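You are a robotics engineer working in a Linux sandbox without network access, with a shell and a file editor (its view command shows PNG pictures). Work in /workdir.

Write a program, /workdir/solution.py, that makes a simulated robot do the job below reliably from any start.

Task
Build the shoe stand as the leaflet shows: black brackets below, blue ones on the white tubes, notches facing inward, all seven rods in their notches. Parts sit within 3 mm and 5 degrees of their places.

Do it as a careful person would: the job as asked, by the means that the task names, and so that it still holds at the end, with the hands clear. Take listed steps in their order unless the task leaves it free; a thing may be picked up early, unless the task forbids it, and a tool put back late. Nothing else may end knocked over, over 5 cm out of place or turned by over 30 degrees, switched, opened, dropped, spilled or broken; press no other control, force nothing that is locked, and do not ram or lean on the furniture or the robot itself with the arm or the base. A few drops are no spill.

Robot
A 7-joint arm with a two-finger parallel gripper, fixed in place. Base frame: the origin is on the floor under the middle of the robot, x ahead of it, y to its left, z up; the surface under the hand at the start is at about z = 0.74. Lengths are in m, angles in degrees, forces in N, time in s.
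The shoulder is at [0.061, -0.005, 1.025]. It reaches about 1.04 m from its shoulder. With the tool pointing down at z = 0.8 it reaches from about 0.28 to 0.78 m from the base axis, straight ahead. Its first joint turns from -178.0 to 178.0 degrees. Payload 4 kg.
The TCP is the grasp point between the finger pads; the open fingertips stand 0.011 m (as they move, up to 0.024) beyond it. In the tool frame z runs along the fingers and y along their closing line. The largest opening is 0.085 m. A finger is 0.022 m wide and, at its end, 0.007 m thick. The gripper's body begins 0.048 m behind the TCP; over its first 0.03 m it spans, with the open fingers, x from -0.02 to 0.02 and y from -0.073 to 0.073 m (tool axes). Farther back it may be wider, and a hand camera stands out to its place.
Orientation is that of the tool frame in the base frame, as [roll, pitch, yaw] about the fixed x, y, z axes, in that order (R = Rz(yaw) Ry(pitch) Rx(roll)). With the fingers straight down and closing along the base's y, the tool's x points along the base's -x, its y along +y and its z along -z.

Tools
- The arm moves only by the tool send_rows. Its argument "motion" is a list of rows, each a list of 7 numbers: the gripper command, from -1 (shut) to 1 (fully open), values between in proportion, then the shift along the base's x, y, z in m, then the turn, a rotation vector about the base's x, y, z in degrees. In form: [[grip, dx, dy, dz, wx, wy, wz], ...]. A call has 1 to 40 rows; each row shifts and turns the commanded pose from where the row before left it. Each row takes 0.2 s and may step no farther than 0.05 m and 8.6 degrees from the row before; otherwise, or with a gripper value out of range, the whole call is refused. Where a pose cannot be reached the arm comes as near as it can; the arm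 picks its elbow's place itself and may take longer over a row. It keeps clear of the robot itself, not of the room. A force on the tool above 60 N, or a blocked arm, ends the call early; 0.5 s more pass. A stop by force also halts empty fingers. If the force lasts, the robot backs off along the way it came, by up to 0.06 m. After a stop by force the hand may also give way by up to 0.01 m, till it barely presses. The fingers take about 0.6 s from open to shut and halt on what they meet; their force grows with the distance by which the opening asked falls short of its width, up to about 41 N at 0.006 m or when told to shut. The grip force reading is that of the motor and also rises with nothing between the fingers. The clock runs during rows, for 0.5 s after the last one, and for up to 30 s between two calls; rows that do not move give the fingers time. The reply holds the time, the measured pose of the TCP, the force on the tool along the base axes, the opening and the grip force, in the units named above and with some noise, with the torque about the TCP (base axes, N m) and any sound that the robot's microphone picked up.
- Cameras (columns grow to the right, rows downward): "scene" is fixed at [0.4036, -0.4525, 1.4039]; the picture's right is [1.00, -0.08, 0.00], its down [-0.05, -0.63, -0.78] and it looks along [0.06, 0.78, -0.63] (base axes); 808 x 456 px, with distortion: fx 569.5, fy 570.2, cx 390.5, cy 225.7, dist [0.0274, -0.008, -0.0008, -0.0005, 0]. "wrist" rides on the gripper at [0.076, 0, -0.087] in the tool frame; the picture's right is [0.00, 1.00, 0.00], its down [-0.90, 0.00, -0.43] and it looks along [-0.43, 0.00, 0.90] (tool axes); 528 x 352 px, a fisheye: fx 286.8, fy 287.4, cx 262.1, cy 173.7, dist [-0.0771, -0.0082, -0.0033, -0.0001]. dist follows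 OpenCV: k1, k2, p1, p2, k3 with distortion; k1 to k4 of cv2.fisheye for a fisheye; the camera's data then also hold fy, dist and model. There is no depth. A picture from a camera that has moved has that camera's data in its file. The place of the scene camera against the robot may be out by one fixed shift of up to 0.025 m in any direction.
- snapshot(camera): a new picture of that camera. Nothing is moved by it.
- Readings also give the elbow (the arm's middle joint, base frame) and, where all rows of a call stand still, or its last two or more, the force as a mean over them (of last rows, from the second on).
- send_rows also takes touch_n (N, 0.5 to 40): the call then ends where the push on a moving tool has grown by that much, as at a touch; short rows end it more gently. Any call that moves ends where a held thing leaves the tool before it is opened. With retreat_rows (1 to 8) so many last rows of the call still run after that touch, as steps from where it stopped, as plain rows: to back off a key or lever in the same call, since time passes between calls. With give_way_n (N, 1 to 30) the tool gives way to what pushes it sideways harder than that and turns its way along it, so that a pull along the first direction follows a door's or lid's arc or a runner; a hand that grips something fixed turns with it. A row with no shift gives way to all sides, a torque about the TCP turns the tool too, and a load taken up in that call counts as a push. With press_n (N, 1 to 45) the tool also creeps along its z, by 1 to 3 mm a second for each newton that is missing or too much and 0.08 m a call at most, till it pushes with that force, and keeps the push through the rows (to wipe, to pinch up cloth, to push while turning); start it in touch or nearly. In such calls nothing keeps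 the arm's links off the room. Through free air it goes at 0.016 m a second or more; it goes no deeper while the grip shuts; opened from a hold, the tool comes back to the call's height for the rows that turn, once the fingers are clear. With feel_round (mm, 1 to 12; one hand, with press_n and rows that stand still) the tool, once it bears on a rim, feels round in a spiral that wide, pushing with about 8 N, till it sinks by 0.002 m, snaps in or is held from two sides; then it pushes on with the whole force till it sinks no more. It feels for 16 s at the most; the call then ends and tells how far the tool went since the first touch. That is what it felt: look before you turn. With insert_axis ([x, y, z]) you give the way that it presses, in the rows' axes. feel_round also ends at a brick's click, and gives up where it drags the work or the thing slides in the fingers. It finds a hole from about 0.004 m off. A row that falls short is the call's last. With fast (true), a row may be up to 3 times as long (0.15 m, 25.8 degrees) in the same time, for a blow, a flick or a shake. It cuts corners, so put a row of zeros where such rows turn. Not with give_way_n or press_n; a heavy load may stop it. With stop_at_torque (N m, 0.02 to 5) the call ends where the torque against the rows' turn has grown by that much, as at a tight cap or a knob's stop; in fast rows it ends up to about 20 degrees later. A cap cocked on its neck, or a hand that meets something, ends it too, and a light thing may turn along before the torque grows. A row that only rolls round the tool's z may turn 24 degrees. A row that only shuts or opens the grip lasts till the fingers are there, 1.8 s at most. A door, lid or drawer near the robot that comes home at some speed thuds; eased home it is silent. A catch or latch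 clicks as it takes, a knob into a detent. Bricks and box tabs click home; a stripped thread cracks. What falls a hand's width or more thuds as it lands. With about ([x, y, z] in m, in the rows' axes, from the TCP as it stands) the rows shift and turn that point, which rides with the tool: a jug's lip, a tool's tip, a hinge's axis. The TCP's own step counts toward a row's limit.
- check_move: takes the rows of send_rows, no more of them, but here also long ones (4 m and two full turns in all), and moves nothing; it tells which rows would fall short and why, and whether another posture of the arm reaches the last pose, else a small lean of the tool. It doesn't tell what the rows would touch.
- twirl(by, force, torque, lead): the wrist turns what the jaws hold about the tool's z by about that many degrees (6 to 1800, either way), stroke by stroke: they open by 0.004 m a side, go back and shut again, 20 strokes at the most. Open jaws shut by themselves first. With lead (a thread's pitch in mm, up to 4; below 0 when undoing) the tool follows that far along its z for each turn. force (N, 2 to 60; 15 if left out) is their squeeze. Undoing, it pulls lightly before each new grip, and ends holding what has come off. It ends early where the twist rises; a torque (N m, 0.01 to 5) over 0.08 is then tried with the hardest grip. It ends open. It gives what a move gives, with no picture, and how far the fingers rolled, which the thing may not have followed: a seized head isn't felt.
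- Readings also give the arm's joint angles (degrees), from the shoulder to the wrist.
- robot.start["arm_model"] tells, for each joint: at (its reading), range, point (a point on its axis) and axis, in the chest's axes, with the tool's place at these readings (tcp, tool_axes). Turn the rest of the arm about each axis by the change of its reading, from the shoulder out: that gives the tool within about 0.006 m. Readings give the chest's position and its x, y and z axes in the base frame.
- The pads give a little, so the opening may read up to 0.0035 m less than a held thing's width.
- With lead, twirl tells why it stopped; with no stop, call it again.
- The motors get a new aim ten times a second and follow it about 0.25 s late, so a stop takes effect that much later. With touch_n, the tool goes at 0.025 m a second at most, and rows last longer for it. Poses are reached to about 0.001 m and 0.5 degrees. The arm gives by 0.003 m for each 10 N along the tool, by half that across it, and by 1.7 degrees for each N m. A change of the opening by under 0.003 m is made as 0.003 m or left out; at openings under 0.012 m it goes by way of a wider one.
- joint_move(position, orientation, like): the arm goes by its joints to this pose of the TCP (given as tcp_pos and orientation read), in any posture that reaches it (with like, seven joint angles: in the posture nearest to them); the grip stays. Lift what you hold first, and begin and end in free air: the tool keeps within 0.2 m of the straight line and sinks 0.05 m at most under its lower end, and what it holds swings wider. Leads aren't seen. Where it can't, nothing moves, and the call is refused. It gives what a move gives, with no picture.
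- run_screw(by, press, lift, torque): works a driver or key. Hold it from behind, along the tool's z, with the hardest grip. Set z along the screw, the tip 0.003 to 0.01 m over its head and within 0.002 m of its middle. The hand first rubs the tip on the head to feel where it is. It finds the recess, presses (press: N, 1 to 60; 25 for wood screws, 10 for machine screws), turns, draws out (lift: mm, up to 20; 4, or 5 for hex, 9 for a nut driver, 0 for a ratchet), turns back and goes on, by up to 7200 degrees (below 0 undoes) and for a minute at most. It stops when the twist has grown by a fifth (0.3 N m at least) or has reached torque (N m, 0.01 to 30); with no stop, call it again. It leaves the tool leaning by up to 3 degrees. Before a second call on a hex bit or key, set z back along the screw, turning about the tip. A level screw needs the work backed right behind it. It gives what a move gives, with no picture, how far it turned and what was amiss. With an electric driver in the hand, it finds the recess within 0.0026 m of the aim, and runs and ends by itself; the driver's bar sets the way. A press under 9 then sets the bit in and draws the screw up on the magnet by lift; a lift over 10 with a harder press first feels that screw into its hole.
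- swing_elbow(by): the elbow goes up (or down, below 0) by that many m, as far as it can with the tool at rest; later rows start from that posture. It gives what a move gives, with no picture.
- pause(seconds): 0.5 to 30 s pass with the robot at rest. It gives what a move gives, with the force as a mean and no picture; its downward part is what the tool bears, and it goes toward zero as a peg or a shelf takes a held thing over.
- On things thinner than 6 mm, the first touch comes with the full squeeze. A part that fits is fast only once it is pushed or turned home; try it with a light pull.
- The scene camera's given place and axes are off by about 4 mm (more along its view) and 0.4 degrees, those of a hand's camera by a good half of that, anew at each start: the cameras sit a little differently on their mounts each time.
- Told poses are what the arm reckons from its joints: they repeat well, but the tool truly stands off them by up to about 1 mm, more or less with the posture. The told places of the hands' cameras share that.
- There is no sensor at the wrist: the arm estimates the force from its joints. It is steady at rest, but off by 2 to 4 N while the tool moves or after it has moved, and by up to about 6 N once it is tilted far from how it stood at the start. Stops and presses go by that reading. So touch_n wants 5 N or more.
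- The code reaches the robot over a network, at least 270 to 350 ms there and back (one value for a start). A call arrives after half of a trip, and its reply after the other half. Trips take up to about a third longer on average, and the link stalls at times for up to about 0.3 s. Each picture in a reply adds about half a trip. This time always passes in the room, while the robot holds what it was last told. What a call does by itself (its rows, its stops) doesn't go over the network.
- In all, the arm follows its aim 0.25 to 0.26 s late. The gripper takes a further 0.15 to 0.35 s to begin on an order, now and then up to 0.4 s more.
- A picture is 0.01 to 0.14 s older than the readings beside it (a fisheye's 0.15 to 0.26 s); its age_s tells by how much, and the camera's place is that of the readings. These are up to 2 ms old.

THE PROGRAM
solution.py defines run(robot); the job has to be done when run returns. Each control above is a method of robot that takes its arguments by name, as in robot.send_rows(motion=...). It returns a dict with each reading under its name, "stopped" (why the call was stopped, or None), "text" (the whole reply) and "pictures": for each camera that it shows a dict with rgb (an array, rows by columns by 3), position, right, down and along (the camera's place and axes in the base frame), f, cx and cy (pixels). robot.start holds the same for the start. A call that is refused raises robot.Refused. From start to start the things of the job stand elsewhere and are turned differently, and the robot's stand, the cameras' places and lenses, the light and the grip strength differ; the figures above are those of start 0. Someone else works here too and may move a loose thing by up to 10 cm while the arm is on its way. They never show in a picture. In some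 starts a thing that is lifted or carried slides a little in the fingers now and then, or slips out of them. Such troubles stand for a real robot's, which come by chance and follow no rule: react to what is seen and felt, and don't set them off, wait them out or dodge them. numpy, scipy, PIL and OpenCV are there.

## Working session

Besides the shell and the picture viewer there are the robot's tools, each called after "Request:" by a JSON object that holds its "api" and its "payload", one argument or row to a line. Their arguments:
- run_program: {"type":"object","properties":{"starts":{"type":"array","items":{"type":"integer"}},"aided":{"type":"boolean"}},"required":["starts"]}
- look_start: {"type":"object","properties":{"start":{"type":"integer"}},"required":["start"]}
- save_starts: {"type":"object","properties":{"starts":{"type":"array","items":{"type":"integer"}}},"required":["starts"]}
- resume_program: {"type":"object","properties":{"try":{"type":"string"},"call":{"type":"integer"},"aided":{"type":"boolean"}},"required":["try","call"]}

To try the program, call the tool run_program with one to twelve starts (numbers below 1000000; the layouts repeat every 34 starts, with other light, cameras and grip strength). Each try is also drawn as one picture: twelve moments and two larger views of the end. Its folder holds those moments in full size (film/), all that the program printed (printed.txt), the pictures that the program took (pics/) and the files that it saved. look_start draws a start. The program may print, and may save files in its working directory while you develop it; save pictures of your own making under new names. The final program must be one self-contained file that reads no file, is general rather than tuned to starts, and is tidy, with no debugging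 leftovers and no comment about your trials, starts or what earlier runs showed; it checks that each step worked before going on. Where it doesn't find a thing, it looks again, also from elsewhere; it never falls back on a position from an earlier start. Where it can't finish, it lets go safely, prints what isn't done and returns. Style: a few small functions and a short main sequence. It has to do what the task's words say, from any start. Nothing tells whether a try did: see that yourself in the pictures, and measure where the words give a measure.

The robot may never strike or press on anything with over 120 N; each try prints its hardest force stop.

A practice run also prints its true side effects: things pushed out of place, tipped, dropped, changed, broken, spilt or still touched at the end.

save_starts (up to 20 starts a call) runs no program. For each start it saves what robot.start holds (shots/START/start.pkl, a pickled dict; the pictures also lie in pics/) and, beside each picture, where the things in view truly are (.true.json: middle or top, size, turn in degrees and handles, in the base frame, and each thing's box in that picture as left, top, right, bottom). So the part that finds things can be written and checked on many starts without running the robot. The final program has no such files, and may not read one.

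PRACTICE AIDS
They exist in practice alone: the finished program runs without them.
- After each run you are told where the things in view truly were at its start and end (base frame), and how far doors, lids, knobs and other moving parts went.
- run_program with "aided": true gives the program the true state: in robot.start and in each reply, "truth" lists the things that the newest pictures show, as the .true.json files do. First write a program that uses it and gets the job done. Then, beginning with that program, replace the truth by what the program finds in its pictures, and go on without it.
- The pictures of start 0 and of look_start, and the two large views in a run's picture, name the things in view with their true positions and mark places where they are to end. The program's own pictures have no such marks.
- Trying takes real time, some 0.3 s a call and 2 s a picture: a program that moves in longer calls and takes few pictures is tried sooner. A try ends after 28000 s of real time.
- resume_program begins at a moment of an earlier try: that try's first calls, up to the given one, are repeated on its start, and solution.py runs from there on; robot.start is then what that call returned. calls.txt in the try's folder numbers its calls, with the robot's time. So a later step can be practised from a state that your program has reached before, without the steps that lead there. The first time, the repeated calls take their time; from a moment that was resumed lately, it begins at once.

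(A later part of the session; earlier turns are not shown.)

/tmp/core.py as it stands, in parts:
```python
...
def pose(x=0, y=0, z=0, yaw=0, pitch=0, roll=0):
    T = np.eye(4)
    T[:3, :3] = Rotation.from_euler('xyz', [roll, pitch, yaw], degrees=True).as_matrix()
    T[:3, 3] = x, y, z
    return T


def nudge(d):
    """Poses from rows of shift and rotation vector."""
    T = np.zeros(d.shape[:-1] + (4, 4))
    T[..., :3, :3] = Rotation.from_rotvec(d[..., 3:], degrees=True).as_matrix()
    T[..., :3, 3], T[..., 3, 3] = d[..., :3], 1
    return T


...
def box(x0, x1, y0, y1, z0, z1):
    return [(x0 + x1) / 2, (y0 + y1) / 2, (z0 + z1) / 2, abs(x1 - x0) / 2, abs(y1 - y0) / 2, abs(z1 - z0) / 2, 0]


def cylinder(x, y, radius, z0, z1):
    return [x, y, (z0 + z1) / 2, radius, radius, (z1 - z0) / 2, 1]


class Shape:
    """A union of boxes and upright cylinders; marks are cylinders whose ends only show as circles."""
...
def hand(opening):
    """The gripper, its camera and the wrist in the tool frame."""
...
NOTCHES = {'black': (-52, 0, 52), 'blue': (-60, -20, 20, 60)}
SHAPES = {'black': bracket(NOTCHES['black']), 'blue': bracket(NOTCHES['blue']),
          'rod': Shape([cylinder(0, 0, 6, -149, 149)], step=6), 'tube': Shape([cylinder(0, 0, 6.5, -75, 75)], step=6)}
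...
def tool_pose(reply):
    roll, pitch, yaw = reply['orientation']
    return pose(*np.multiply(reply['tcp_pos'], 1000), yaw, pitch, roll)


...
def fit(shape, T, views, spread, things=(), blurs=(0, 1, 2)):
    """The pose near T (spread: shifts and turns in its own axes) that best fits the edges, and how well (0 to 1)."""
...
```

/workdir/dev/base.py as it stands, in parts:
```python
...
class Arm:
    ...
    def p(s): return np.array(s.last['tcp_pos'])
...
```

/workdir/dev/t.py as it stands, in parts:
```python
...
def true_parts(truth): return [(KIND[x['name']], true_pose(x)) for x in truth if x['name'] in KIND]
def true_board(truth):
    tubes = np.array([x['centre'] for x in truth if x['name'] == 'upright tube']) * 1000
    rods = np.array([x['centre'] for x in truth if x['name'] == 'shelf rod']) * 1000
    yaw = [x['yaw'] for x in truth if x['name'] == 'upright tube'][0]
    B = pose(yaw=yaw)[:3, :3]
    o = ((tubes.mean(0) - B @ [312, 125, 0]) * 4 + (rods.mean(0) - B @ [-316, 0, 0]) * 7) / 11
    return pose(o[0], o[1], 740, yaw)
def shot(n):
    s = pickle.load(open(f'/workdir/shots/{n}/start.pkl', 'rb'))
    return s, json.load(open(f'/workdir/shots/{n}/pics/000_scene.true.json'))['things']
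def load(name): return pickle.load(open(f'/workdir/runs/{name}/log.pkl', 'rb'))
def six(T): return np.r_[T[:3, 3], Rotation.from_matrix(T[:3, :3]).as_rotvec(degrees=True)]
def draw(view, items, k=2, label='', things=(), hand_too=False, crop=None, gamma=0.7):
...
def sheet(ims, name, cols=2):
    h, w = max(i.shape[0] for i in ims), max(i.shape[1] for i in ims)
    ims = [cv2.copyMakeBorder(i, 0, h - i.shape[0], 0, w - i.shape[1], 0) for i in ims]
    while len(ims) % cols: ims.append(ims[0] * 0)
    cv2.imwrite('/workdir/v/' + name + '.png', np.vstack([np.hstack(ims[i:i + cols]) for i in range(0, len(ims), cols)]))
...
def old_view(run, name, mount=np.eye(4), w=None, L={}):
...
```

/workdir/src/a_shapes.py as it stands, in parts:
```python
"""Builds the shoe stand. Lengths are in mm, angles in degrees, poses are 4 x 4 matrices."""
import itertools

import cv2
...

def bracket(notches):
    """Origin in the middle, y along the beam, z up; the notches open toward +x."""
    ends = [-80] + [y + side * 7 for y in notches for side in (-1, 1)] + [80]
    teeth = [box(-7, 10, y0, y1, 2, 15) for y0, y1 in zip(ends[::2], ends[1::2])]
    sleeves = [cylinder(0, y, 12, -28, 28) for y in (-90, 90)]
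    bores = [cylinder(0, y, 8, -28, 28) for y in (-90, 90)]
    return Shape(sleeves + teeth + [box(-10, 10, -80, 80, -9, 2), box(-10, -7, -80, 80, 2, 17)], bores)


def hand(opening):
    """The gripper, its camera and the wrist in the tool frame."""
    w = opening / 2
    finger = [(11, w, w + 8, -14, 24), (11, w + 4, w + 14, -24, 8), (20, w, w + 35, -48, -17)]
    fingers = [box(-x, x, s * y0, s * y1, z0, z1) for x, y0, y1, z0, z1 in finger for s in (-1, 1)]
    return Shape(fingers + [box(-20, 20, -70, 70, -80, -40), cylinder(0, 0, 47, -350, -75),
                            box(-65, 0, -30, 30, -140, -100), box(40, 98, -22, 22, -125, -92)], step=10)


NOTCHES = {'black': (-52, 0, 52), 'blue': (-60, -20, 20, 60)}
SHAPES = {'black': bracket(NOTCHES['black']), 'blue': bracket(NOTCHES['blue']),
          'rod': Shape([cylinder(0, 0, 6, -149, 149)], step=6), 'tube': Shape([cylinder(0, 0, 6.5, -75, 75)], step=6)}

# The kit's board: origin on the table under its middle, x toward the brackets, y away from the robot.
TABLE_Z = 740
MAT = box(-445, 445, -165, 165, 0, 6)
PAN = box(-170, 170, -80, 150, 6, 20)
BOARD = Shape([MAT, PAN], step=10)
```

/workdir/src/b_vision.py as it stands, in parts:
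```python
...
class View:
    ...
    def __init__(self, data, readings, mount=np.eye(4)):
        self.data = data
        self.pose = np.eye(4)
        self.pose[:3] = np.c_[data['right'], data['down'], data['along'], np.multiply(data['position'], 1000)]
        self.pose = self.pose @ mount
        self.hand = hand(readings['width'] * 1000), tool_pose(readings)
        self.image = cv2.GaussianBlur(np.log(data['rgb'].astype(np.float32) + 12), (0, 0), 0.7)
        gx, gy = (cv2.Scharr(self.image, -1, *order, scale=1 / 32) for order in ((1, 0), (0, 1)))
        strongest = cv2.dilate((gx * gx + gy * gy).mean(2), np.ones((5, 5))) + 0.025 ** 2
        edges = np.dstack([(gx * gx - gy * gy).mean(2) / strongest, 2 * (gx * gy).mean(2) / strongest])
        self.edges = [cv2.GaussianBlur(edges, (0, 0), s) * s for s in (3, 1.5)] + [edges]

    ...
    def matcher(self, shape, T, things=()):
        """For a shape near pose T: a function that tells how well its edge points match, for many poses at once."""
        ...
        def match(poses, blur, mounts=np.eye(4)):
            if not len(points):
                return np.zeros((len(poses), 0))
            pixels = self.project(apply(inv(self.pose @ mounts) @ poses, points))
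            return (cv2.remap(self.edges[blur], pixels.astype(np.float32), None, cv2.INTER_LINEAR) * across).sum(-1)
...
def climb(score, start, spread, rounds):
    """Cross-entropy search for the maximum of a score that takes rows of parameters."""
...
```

View /workdir/v/a.png

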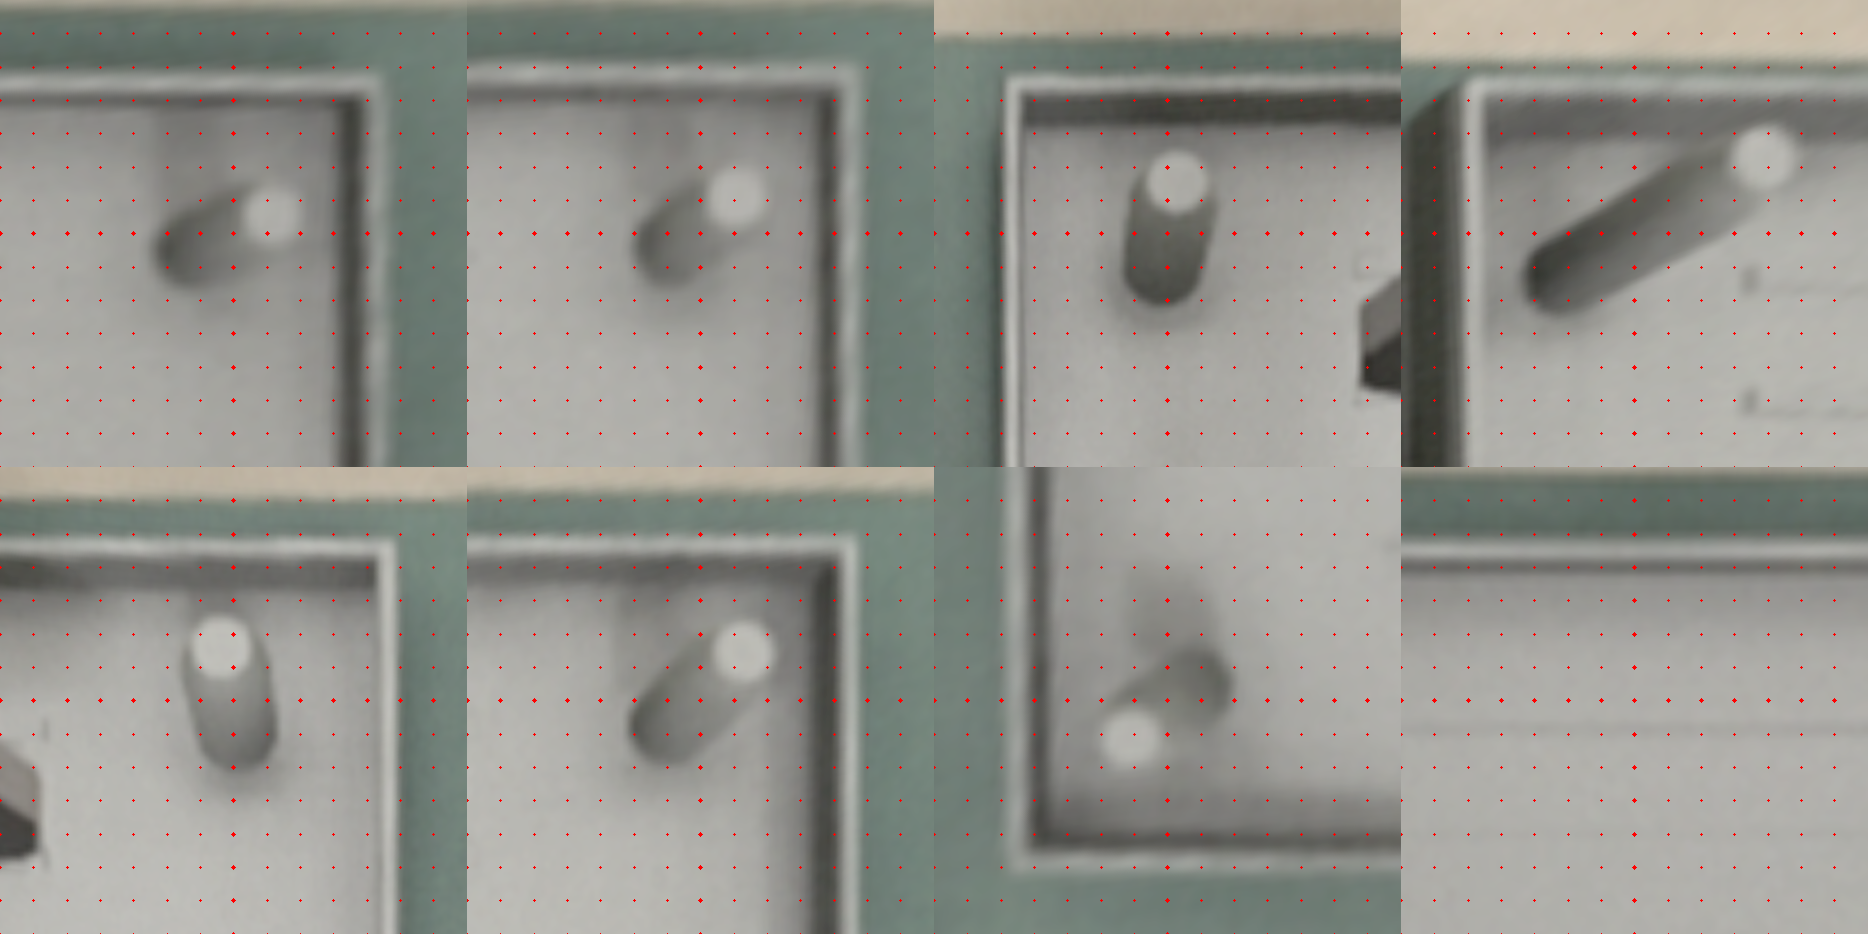

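```bash
cd /workdir && cat >> src/b_vision.py <<'EOF'


def calibrate(shape, T, views):
    """The shape's pose together with the error in the wrist camera's mount, from views at several headings."""
    spread, d = np.array([3, 3, 1, 0.02, 0.02, 0.5, 2, 2, 2, 0.4, 0.4, 0.4]), np.zeros(12)
    for blur, share in ((0, 1), (1, 0.6), (2, 0.3), (2, 0.1)):
        matchers = [view.matcher(shape, T @ nudge(d[:6])) for view in views]

        def score(rows):
            poses, mounts = T @ nudge(rows[:, :6]), nudge(rows[:, 6:])
            return sum(match(poses, blur, mounts).sum(1) for match in matchers) - ((rows / spread) ** 2).sum(1)
        d = climb(score, d, spread * share, 25)
    return T @ nudge(d[:6]), nudge(d[6:])
EOF
cd dev && cat > t3.py <<'EOF'
from t import *
def board(g):
    X, Y, th, top, fl, pr, pz, tr, mx, my, mz = g
    rim = [box(-X, X, 35 + s * Y, 35 + s * (Y - th), 6, top) for s in (-1, 1)] + [box(s * X, s * (X - th), 35 - Y, 35 + Y, 6, top) for s in (-1, 1)]
    pegs = [cylinder(x, 35 + y, pr, fl, pz - 5) for x in (-145, 145) for y in (-90, 90)]
    tips = [cylinder(x, 35 + y, tr, pz - 0.01, pz) for x in (-145, 145) for y in (-90, 90)]
    return Shape(rim + [box(-X, X, 35 - Y, 35 + Y, 6, fl), box(-mx, mx, -my, my, 0, mz)] + pegs, tips, step=10)
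B0 = true_board(shot(16)[1])
names = ['over', 'pan90', 'pan0', 'pan180', 'pegL', 'pegLs', 'pegR', 'pegRs', 'pegRf', 'brk90', 'brk180', 'tubes', 'rods', 'rods180', 'rods2']
V = [old_view('005_start16', n) for n in names]
g = np.array([168.5, 113.5, 2.5, 20, 10, 6.3, 34, 4.3, 445, 165, 6])
for it in range(4):
    t = time.time(); B, M = calibrate(board(g), B0, V); print(six(inv(B0) @ B).round(2).tolist(), six(M).round(2).tolist(), round(time.time() - t, 1))
    def sc(g):
        S = board(g); return sum(v.matcher(S, B)(B[None], 2, M).sum() for v in V)
    for i in range(len(g)):
        ds = np.arange(-1.5, 1.6, 0.3) * (2 if i in (3, 4, 6, 10) else 1); e = np.eye(len(g))[i]
        g = g + e * ds[np.argmax([sc(g + e * d) for d in ds])]
    print(g, sc(g))
pickle.dump((B, M), open('/tmp/cal16.pkl', 'wb'))
EOF
python t3.py
```

```text
[-0.03, -0.26, 0.04, -0.0, -0.01, -0.02] [-0.99, 0.12, 0.24, 0.08, 0.32, 0.13] 4.0
[169.7 114.4   3.1  20.    7.    6.6  34.    4.  444.4 164.4   5.4] 2414.4128
[-0.14, -0.14, -0.12, -0.01, 0.0, -0.02] [-0.75, 0.14, 0.78, 0.1, 0.27, 0.1] 4.0
[169.7 114.7   3.4  19.4   5.8   6.6  34.6   4.  444.4 164.4   4.8] 2721.3813
[-0.11, -0.13, -0.13, -0.01, -0.0, -0.01] [-0.79, 0.13, 1.14, 0.1, 0.28, 0.11] 5.1
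[170.  115.    3.4  18.8   5.8   6.   34.    4.  444.7 164.7   4.8] 2854.4404
[-0.1, -0.14, 0.3, 0.0, -0.0, -0.02] [-0.84, 0.1, 0.84, 0.1, 0.29, 0.11] 5.1
[170.  115.    3.1  18.2   5.8   6.   34.    4.  444.4 164.4   4.8] 2889.8345
```

```bash
cd /workdir/dev && cat > t4.py <<'EOF'
from t import *
B, M = pickle.load(open('/tmp/cal16.pkl', 'rb'))
print([n for n, _ in load('006_start16')])
def brk(g, notches):
    R, rb, hw, bot, fl, tt, wt, wth, nw, ye, h = g
    ends = [-ye] + [y + side * nw for y in notches for side in (-1, 1)] + [ye]
    teeth = [box(-hw + wth, hw, y0, y1, fl, tt) for y0, y1 in zip(ends[::2], ends[1::2])]
    sleeves = [cylinder(0, y, R, -28, h) for y in (-90, 90)]
    bores = [cylinder(0, y, rb, -28, h) for y in (-90, 90)]
    return Shape(sleeves + teeth + [box(-hw, hw, -ye, ye, bot, fl), box(-hw, -hw + wth, -ye, ye, fl, wt)], bores)
V = [old_view('005_start16', n, M) for n in ['brk90', 'brk0', 'brk180', 'brk-60', 'tubes']]
parts = [(k, T) for k, T in true_parts(shot(16)[1]) if k in NOTCHES]
obs = [[k, T, V, [(SHAPES[k2], T2) for k2, T2 in parts if T2 is not T]] for k, T in parts]
for n in ['A_pre', 'A_above', 'B_pre', 'B_above', 'C_pre', 'C_shut', 'A_done', 'B_done', 'C_done']:
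    v = old_view('006_start16', n, M, 21 if n[2:] in ('shut', 'above') else 34)
    k, T = min([p for p in true_parts(v.truth) if p[0] in NOTCHES], key=lambda p: norm(p[1][:3, 3] - v.hand[1][:3, 3]))
    obs.append([k, T, [v], []])
g = np.array([12, 8, 10, -9, 2, 15, 17, 3, 7, 80, 28.])
for it in range(3):
    S = {k: brk(g, NOTCHES[k]) for k in NOTCHES}
    F = [fit(S[k], T, vs, [1, 1, .5, .3, .3, .7], th, (1, 2)) for k, T, vs, th in obs]
    def sc(g):
        S = {k: brk(g, NOTCHES[k]) for k in NOTCHES}
        return np.hstack([v.matcher(S[o[0]], f[0], o[3])(f[0][None], 2)[0] for o, f in zip(obs, F) for v in o[2]]).mean()
    for i in range(len(g)):
        ds = np.arange(-1.5, 1.6, 0.5) * (2 if i in (3, 4, 5, 6) else 1); e = np.eye(len(g))[i]
        g = g + e * ds[np.argmax([sc(g + e * d) for d in ds])]
    print(g, sc(g))
for o, f in zip(obs, F): print(o[0], six(inv(o[1]) @ f[0]), round(f[1], 2))
ims = [draw(o[2][0], [(S[o[0]], f[0])], 4, crop=(200, 0, 320, 250)) for o, f in list(zip(obs, F))[4:10] if 1]
ims += [draw(V[i], [(S[o[0]], f[0]) for o, f in list(zip(obs, F))[:4:2]], 4, crop=(170, 30, 290, 280)) for i in (0,)]
sheet([ims[1], ims[3], ims[5], ims[6]], 'a', 4)
EOF
python t4.py
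```

```text
['A_pre', 'A_shut', 'A_above', 'A_in', 'A_done', 'B_pre', 'B_shut', 'B_above', 'B_in', 'B_done', 'r0_pre', 'r0_shut', 'r0_above', 'r0_in', 'r0_done', 'r1_pre', 'r1_shut', 'r1_above', 'r1_in', 'r1_done', 'r2_pre', 'r2_shut', 'r2_above', 'r2_in', 'r2_done', 't0_pre', 't0_shut', 't0_above', 't0_in', 't0_done', 't1_pre', 't1_shut', 't1_above', 't1_in', 't1_done', 't2_pre', 't2_shut', 't2_above', 't2_in', 't2_done', 't3_pre', 't3_shut', 't3_above', 't3_in', 't3_done', 'C_pre', 'C_shut', 'C_above', 'C_in', 'C_done', 'scene']
[12.   7.  10.5 -8.   2.  15.  15.   3.5  8.5 79.  27. ] 0.46506482
[12.   6.5 10.5 -9.   2.  15.  15.   3.5  9.  79.5 26.5] 0.49031177
[ 12.    6.5  10.5 -10.    2.   15.   15.    3.5   9.   79.5  26. ] 0.49496397
black [-1.  -0.1  0.   0.1  0.4 -0.1] 0.44
black [ 0.6  0.8  0.4 -0.1 -0.4 -0. ] 0.45
blue [-0.2 -0.1  0.8  0.  -0.2 -0. ] 0.56
blue [ 0.5  0.1  0.1 -0.   0.3 -0. ] 0.48
black [-0.6 -0.3  0.2  0.  -0.1 -0.2] 0.52
black [-0.4 -0.6  0.7  0.1  0.  -0.5] 0.46
black [ 0.4  0.8  0.5 -0.  -0.   0.1] 0.51
black [-0.4  0.2  0.6  0.  -0.   0.5] 0.46
blue [-0.3 -0.3  0.6 -0.  -0.   0. ] 0.61
blue [-1.3  0.2  0.5  0.1  0.  -0.2] 0.49
black [-0.5 -0.9  0.4  0.   0.  -0.2] 0.55
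black [ 0.7 -0.1  0.3  0.1  0.   0.3] 0.57
blue [-0.3  0.3  0.3 -0.1  0.  -0.3] 0.61
```

View /workdir/v/a.png

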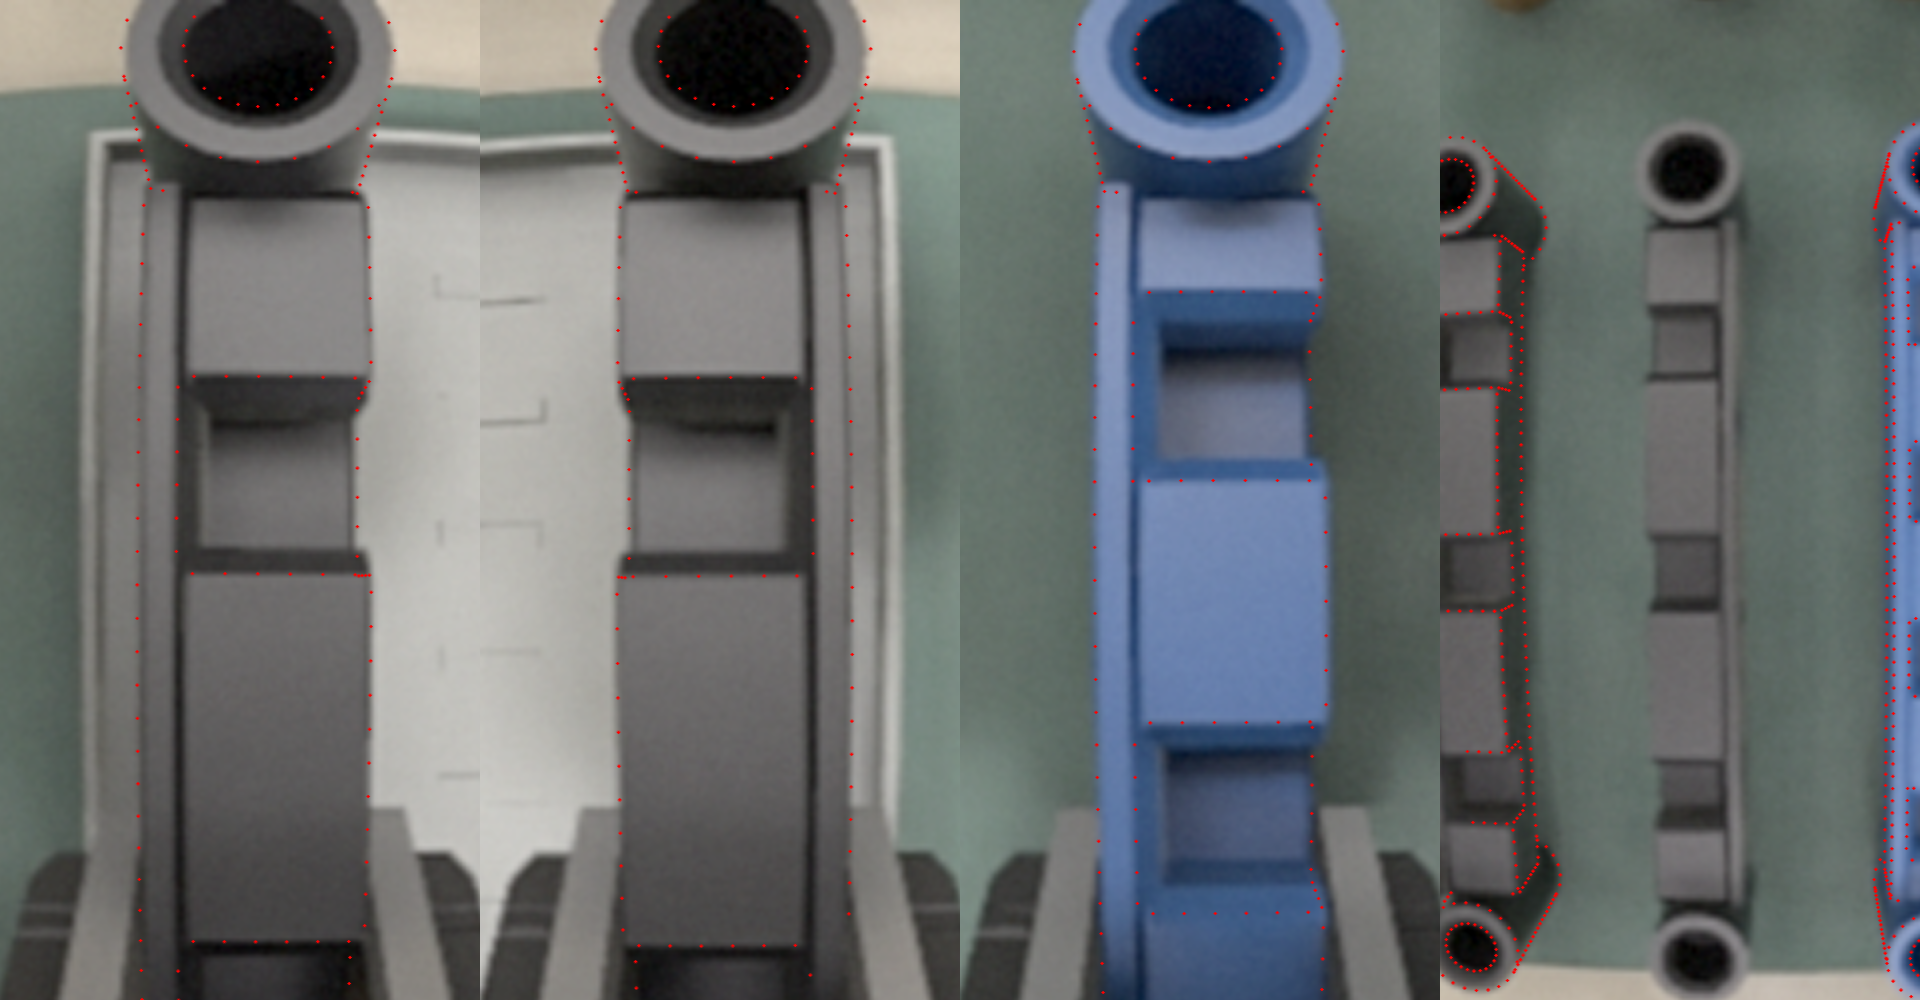

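```bash
cd /workdir/dev && python - <<'EOF'
s=open('t4.py').read()
a=s.index('def brk'); b=s.index('V = [old')
s=s[:a]+'''def brk(g, notches):
    R, rb, x0, bot, fl, tt, wt, x1, nw, ye, x2, r2, h2 = g
    ends = [-ye] + [y + side * nw for y in notches for side in (-1, 1)] + [ye]
    teeth = [box(x1, x2, y0, y1, fl, tt) for y0, y1 in zip(ends[::2], ends[1::2])]
    sleeves = [cylinder(0, y, R, -28, 28) for y in (-90, 90)]
    bores = [cylinder(0, y, r, -h, h) for y in (-90, 90) for r, h in ((rb, 28),)]
    return Shape(sleeves + teeth + [box(x0, x2, -ye, ye, bot, fl), box(x0, x1, -ye, ye, fl, wt)], bores)
'''+s[b:]
s=s.replace("np.array([12, 8, 10, -9, 2, 15, 17, 3, 7, 80, 28.])","np.array([11.5, 8.5, -11, -10, 2, 15, 16, -7.5, 9, 79, 10, 6.8, 24])").replace("np.arange(-1.5, 1.6, 0.5) * (2 if i in (3, 4, 5, 6) else 1)","np.arange(-1, 1.1, 0.25) * (2 if i in (3, 4, 5, 6) else 1)").replace("range(len(g))","range(11)").replace("print(g, sc(g))","print(g.tolist(), sc(g))")
s=s[:s.index('ims = [')]
s=s.replace("for o, f in zip(obs, F): print(o[0], six(inv(o[1]) @ f[0]), round(f[1], 2))","for o, f in zip(obs, F): print(o[0], six(inv(o[1]) @ f[0]), round(f[1], 2), round(fit(S[o[0]], o[1] @ pose(yaw=180), o[2], [2, 2, 1, .3, .3, .7], o[3])[1], 2))")
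open('t4.py','w').write(s)
EOF
python t4.py | tail -16
```

```text
[11.75, 7.5, -10.75, -10.0, 1.5, 16.0, 16.0, -7.5, 8.75, 79.75, 10.25, 6.8, 24.0] 0.4741575
[11.75, 7.0, -10.75, -8.5, 2.5, 16.0, 16.0, -7.5, 8.75, 80.25, 10.25, 6.8, 24.0] 0.49018207
[11.75, 6.75, -10.75, -9.0, 2.5, 16.0, 16.0, -7.5, 8.75, 80.25, 10.25, 6.8, 24.0] 0.4940498
black [-0.7 -0.1 -0.7  0.1  0.5 -0. ] 0.45 0.38
black [ 0.8  0.9 -0.6  0.1 -0.4 -0. ] 0.45 0.4
blue [-0.1 -0.2 -0.  -0.  -0.2 -0.1] 0.54 0.46
blue [ 0.8  0.1 -0.6 -0.   0.4 -0. ] 0.48 0.41
black [-0.3 -0.3 -0.1 -0.  -0.  -0. ] 0.5 0.42
black [-0.  -0.9 -0.3 -0.2  0.  -0.4] 0.46 0.37
black [ 0.7  0.7 -0.2  0.1  0.  -0.1] 0.51 0.42
black [-0.1  0.3 -0.3  0.1 -0.   0.4] 0.46 0.36
blue [-0.  -0.2  0.  -0.  -0.   0.1] 0.6 0.48
blue [-0.8  0.  -0.3 -0.1  0.   0.1] 0.52 0.38
black [-0.2 -1.  -0.3 -0.1  0.  -0.2] 0.55 0.45
black [0.9 0.1 0.  0.1 0.1 0.2] 0.56 0.38
blue [ 0.1  0.3 -0.3 -0.1  0.  -0.2] 0.58 0.44
```

```bash
cd /workdir && python - <<'EOF'
s=open('src/a_shapes.py').read()
a=s.index('def bracket(')
s=s[:a]+'''def bracket(notches):
    """Origin in the middle, y along the beam, z up; the notches open toward +x."""
    ends = [-80] + [y + side * 9 for y in notches for side in (-1, 1)] + [80]
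    teeth = [box(-7.5, 10.5, y0, y1, 2, 16) for y0, y1 in zip(ends[::2], ends[1::2])]
    beam = [box(-10.5, 10.5, -80, 80, -9, 2), box(-10.5, -7.5, -80, 80, 2, 16.5)]
    return Shape([cylinder(0, y, 11.75, -28, 28) for y in (-90, 90)] + teeth + beam,
                 marks=[cylinder(0, y, 6.8, -27, 27) for y in (-90, 90)])


@functools.cache
def hand(opening):
    """The gripper, its camera and the wrist in the tool frame."""
    w, tip = opening / 2, min(24, 24 - (opening - 40) * 0.28)
    finger = [(11, w, w + 8, tip - 38, tip), (13, w + 5, w + 14, tip - 48, tip - 17),
              (19, w + 1, w + 25, tip - 62, tip - 40), (19, 12, 68, -80, tip - 58)]
    fingers = [box(-x, x, s * y0, s * y1, z0, z1) for x, y0, y1, z0, z1 in finger for s in (-1, 1)]
    return Shape(fingers + [box(-22, 22, -40, 40, -80, -52), cylinder(0, 0, 47, -350, -78),
                            box(-65, 0, -30, 30, -140, -100), box(40, 98, -22, 22, -125, -92)], step=10)


NOTCHES = {'black': (-52, 0, 52), 'blue': (-60, -20, 20, 60)}
SHAPES = {'black': bracket(NOTCHES['black']), 'blue': bracket(NOTCHES['blue']),
          'rod': Shape([cylinder(0, 0, 6, -149, 149)], step=6), 'tube': Shape([cylinder(0, 0, 6.5, -75, 75)], step=4)}

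# The kit's board: origin on the table under its middle, x toward the brackets, y away from the robot.
TABLE_Z = 740
PEGS = [(-145, 125), (-145, -55), (145, -55), (145, 125)]
RACK = [pose(-220 - 32 * i, 0, 22, 90, -90) for i in range(7)]
HOLDERS = [pose(228 + 56 * i, 125, 81) for i in range(4)]
MAT = [box(-445, 445, -165, 165, 0, 5.5), box(-168, 168, -78, 148, 5, 10)]
PAN = [box(-170, 170, y, y + 3, 5, 18) for y in (-80, 147)] + [box(x, x + 3, -80, 150, 5, 18) for x in (-170, 167)]
PAN += [cylinder(x, y, 6, 10, 29) for x, y in PEGS]
BOARD = Shape(MAT + PAN, marks=[cylinder(x, y, 4, 33.9, 34) for x, y in PEGS], step=10)
FITTINGS = Shape(PAN + [box(-436, -196, y - 7, y + 7, 5, 22) for y in (-90, 90)]
                 + [cylinder(*T[:2, 3], 12, 5, 30) for T in HOLDERS], step=5)
GROUND = Shape(MAT + [box(-900, 900, -260, 700, -50, 0)], step=100)
LEAFLET = Shape([box(-320, 300, 180 + 0.3 * z, 500, z, z + 60) for z in range(0, 300, 60)], step=100)
'''
s=s.replace("import itertools\n","import functools\nimport itertools\n")
open('src/a_shapes.py','w').write(s)
s=open('src/b_vision.py').read()
s=s.replace("hand(readings['width'] * 1000)","hand(round(readings['width'] * 1000))")
open('src/b_vision.py','w').write(s)
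EOF
cd dev && cat > t5.py <<'EOF'
from t import *
B, M = pickle.load(open('/tmp/cal16.pkl', 'rb'))
ims = []
for run, n, w in [('005', 'rods180', 85), ('006', 'r2_pre', 24), ('006', 't2_pre', 30), ('006', 't2_above', 13)]:
    v = old_view(run + '_start16', n, M, w)
    ims.append(draw(v, [(FITTINGS, B)], 1.8, n, hand_too=True))
sheet(ims, 'a')
EOF
python t5.py
```

```text
(no output)
```

View /workdir/v/a.png

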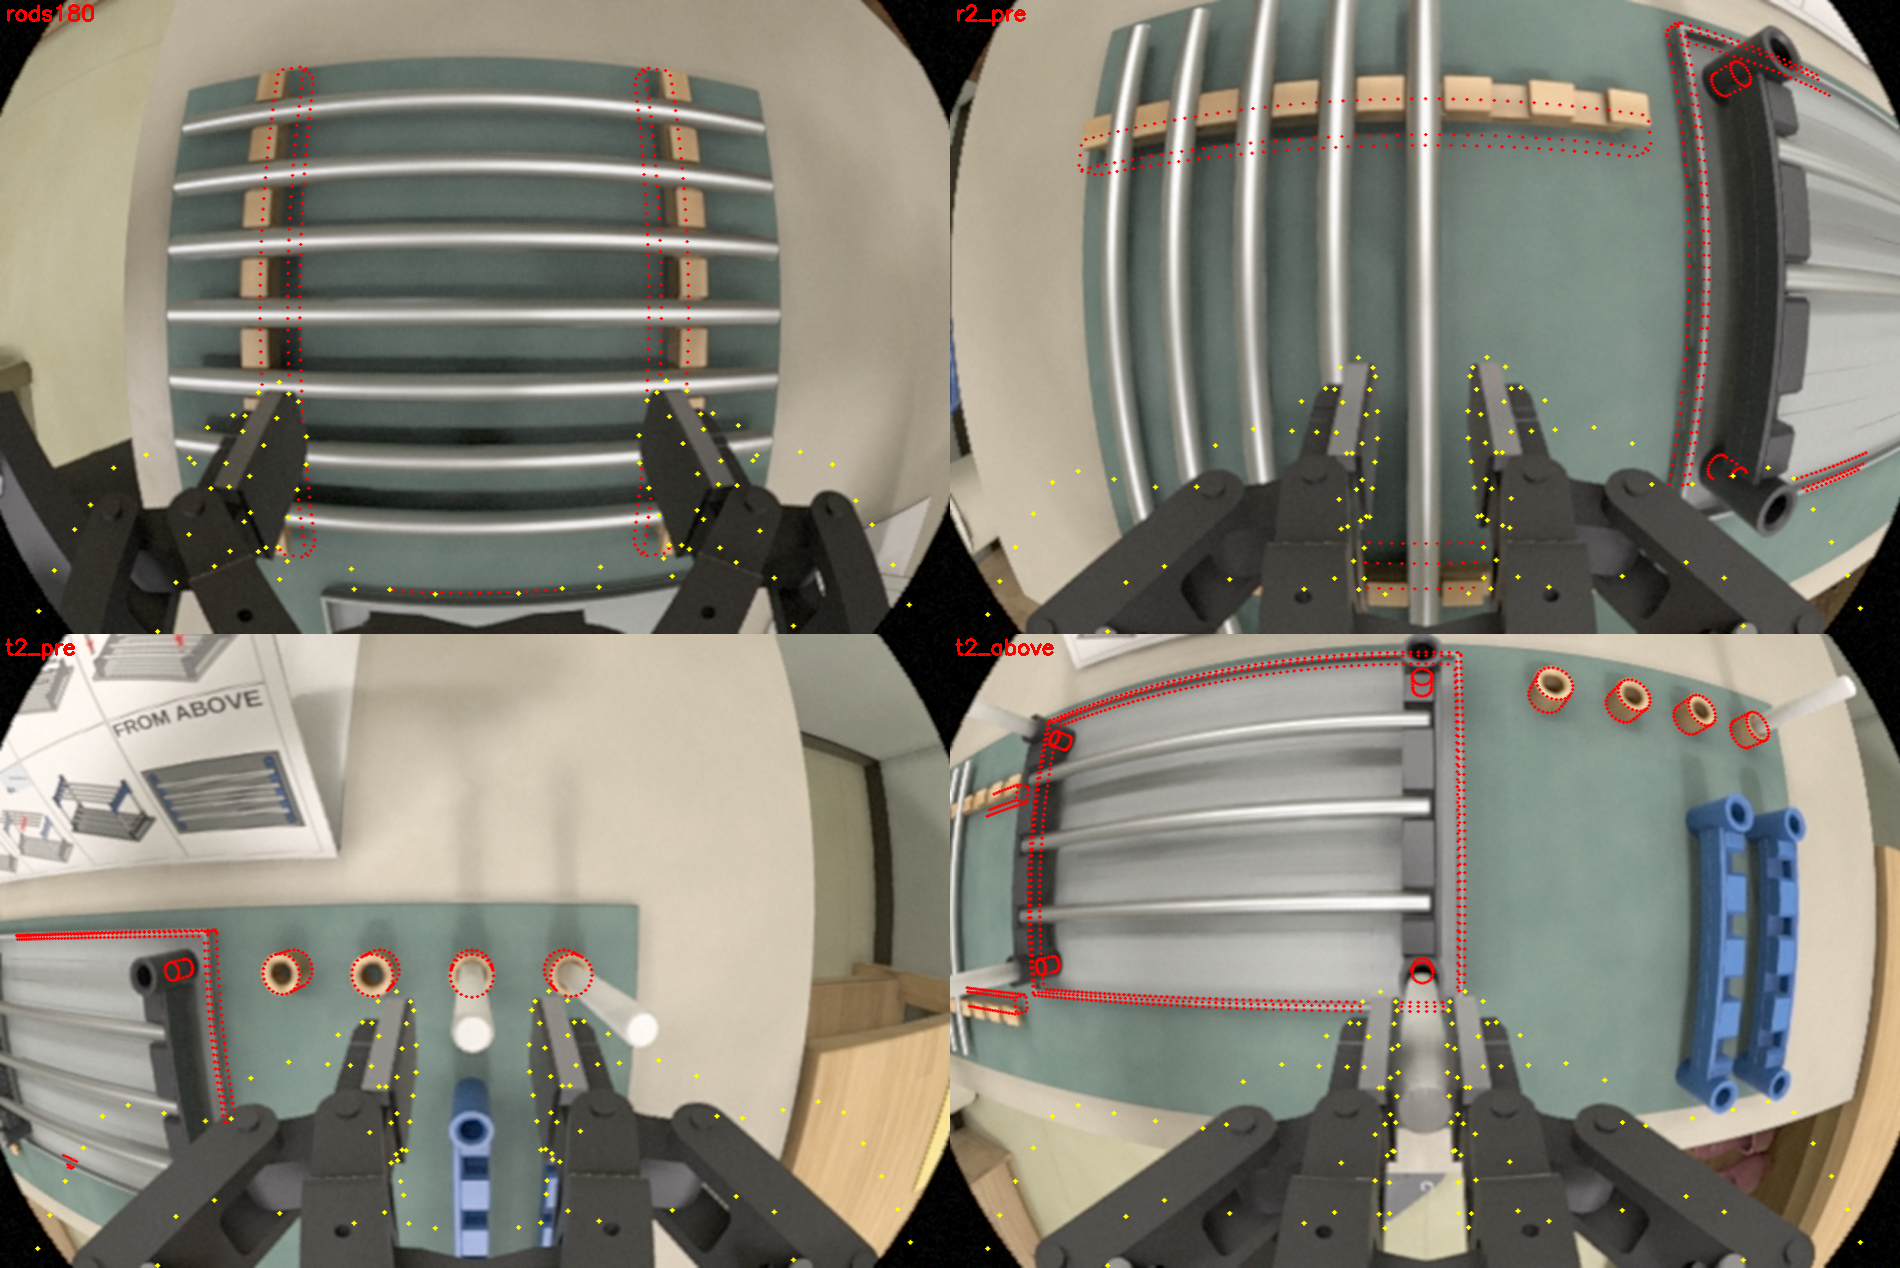

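```bash
cd /workdir && df -h /workdir | tail -1 && cd dev && python -c "
from t import *
import collections
print(collections.Counter((tuple(shot(n)[0]['chest position']), round(shot(n)[0]['tcp_pos'][2],2), min(x['foot_top_z'][0] for x in shot(n)[1] if x['name']=='upright tube')) for n in range(34)))
print([ (six(inv(true_board(shot(n)[1]))@tool_pose(shot(n)[0]))[:2]).round().tolist() for n in range(0,34,2)])
print(shot(0)[0]['arm_model'])
" | cut -c1-1500
```

```text
/dev/vda        252G  1.9G   80G   3% /
Counter({((0.0001, -0.0, 1.0248), 1.02, 0.746): 2, ((-0.0, 0.0, 1.0248), 1.04, 0.746): 2, ((0.0001, 0.0, 1.0249), 1.03, 0.746): 1, ((-0.0002, 0.0, 1.0248), 1.06, 0.746): 1, ((0.0001, 0.0, 1.0249), 1.08, 0.746): 1, ((0.0001, -0.0, 1.0249), 1.04, 0.746): 1, ((-0.0001, 0.0001, 1.0249), 1.07, 0.746): 1, ((-0.0001, 0.0, 1.0249), 1.0, 0.746): 1, ((0.0001, 0.0001, 1.0248), 1.05, 0.746): 1, ((-0.0, -0.0, 1.025), 1.04, 0.746): 1, ((-0.0001, -0.0001, 1.0247), 1.06, 0.746): 1, ((-0.0001, 0.0001, 1.0247), 0.98, 0.746): 1, ((-0.0001, -0.0001, 1.025), 1.06, 0.746): 1, ((-0.0001, 0.0001, 1.0248), 1.0, 0.746): 1, ((-0.0001, 0.0001, 1.0249), 0.99, 0.746): 1, ((0.0001, 0.0002, 1.0246), 1.0, 0.746): 1, ((0.0001, 0.0, 1.0248), 0.99, 0.746): 1, ((-0.0001, 0.0001, 1.0248), 1.05, 0.746): 1, ((-0.0002, -0.0, 1.0248), 1.02, 0.746): 1, ((-0.0001, 0.0, 1.0247), 1.0, 0.746): 1, ((0.0001, -0.0002, 1.0249), 1.05, 0.746): 1, ((0.0, 0.0, 1.025), 1.02, 0.746): 1, ((-0.0002, -0.0002, 1.025), 1.01, 0.746): 1, ((0.0, -0.0001, 1.0248), 1.07, 0.746): 1, ((0.0001, 0.0001, 1.0248), 1.08, 0.746): 1, ((-0.0001, 0.0, 1.0248), 1.0, 0.746): 1, ((0.0001, 0.0, 1.025), 1.06, 0.746): 1, ((0.0, 0.0, 1.0249), 1.09, 0.746): 1, ((0.0001, 0.0001, 1.0247), 1.04, 0.746): 1, ((0.0, 0.0003, 1.0248), 1.05, 0.746): 1, ((-0.0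, -0.0001, 1.0248), 1.09, 0.746): 1, ((0.0001, 0.0001, 1.0247), 1.08, 0.746): 1})
[[100.0, -25.0], [-151.0, -108.0], [373.0, -103.0], [-142.0, -134.0], [-173.0, -105.0], [-209.0, -0.0], [-259.0, -165.0], [296.0, 57.0], [-149.0, -97.0], [16.0, -130.0], [314.0, 1.0], [-203.0, -224.0], [-245.0, -13.0], [-206.0, -41.0], [218.0, -199.0], [-108.0, -150.0], [173.0, -91.0]]
{'at': [8.03, 30.01, -36.33, 74.67, 17.46, 80.87, 136.64], 'range': [[-175.0, 175.0], [-126.0, 126.0], [-175.0, 175.0], [2.0, 145.0], [-175.0, 175.0], [-117.0, 117.0], [-175.0, 175.0]], 'point': [[0.06, 0.0, -0.1284], [0.0607, -0.0053, 0.0], [0.1658, 0.0031, 0.1822], [0.266, 0.0224, 0.3663], [0.4116, 0.1684, 0.3349], [0.4874, 0.2403, 0.318], [0.4872, 0.2404, 0.1505]], 'axis': [[0.0, 0.0, 1.0], [-0.1397, 0.9902, 0.0], [-0.4952, -0.0698, -0.866], [-0.6206, 0.726, 0.2963], [-0.7173, -0.6782, 0.1596], [-0.687, 0.7266, 0.0001], [0.0007, 0.0006, 1.0]], 'slides': [False, False, False, False, False, False, False], 'tcp': [0.4871, 0.2403, 0.0085], 'tool_axes': [[-1.0, -0.0006, 0.0007], [-0.0006, 1.0, -0.0006], [-0.0007, -0.0006, -1.0]]}
```

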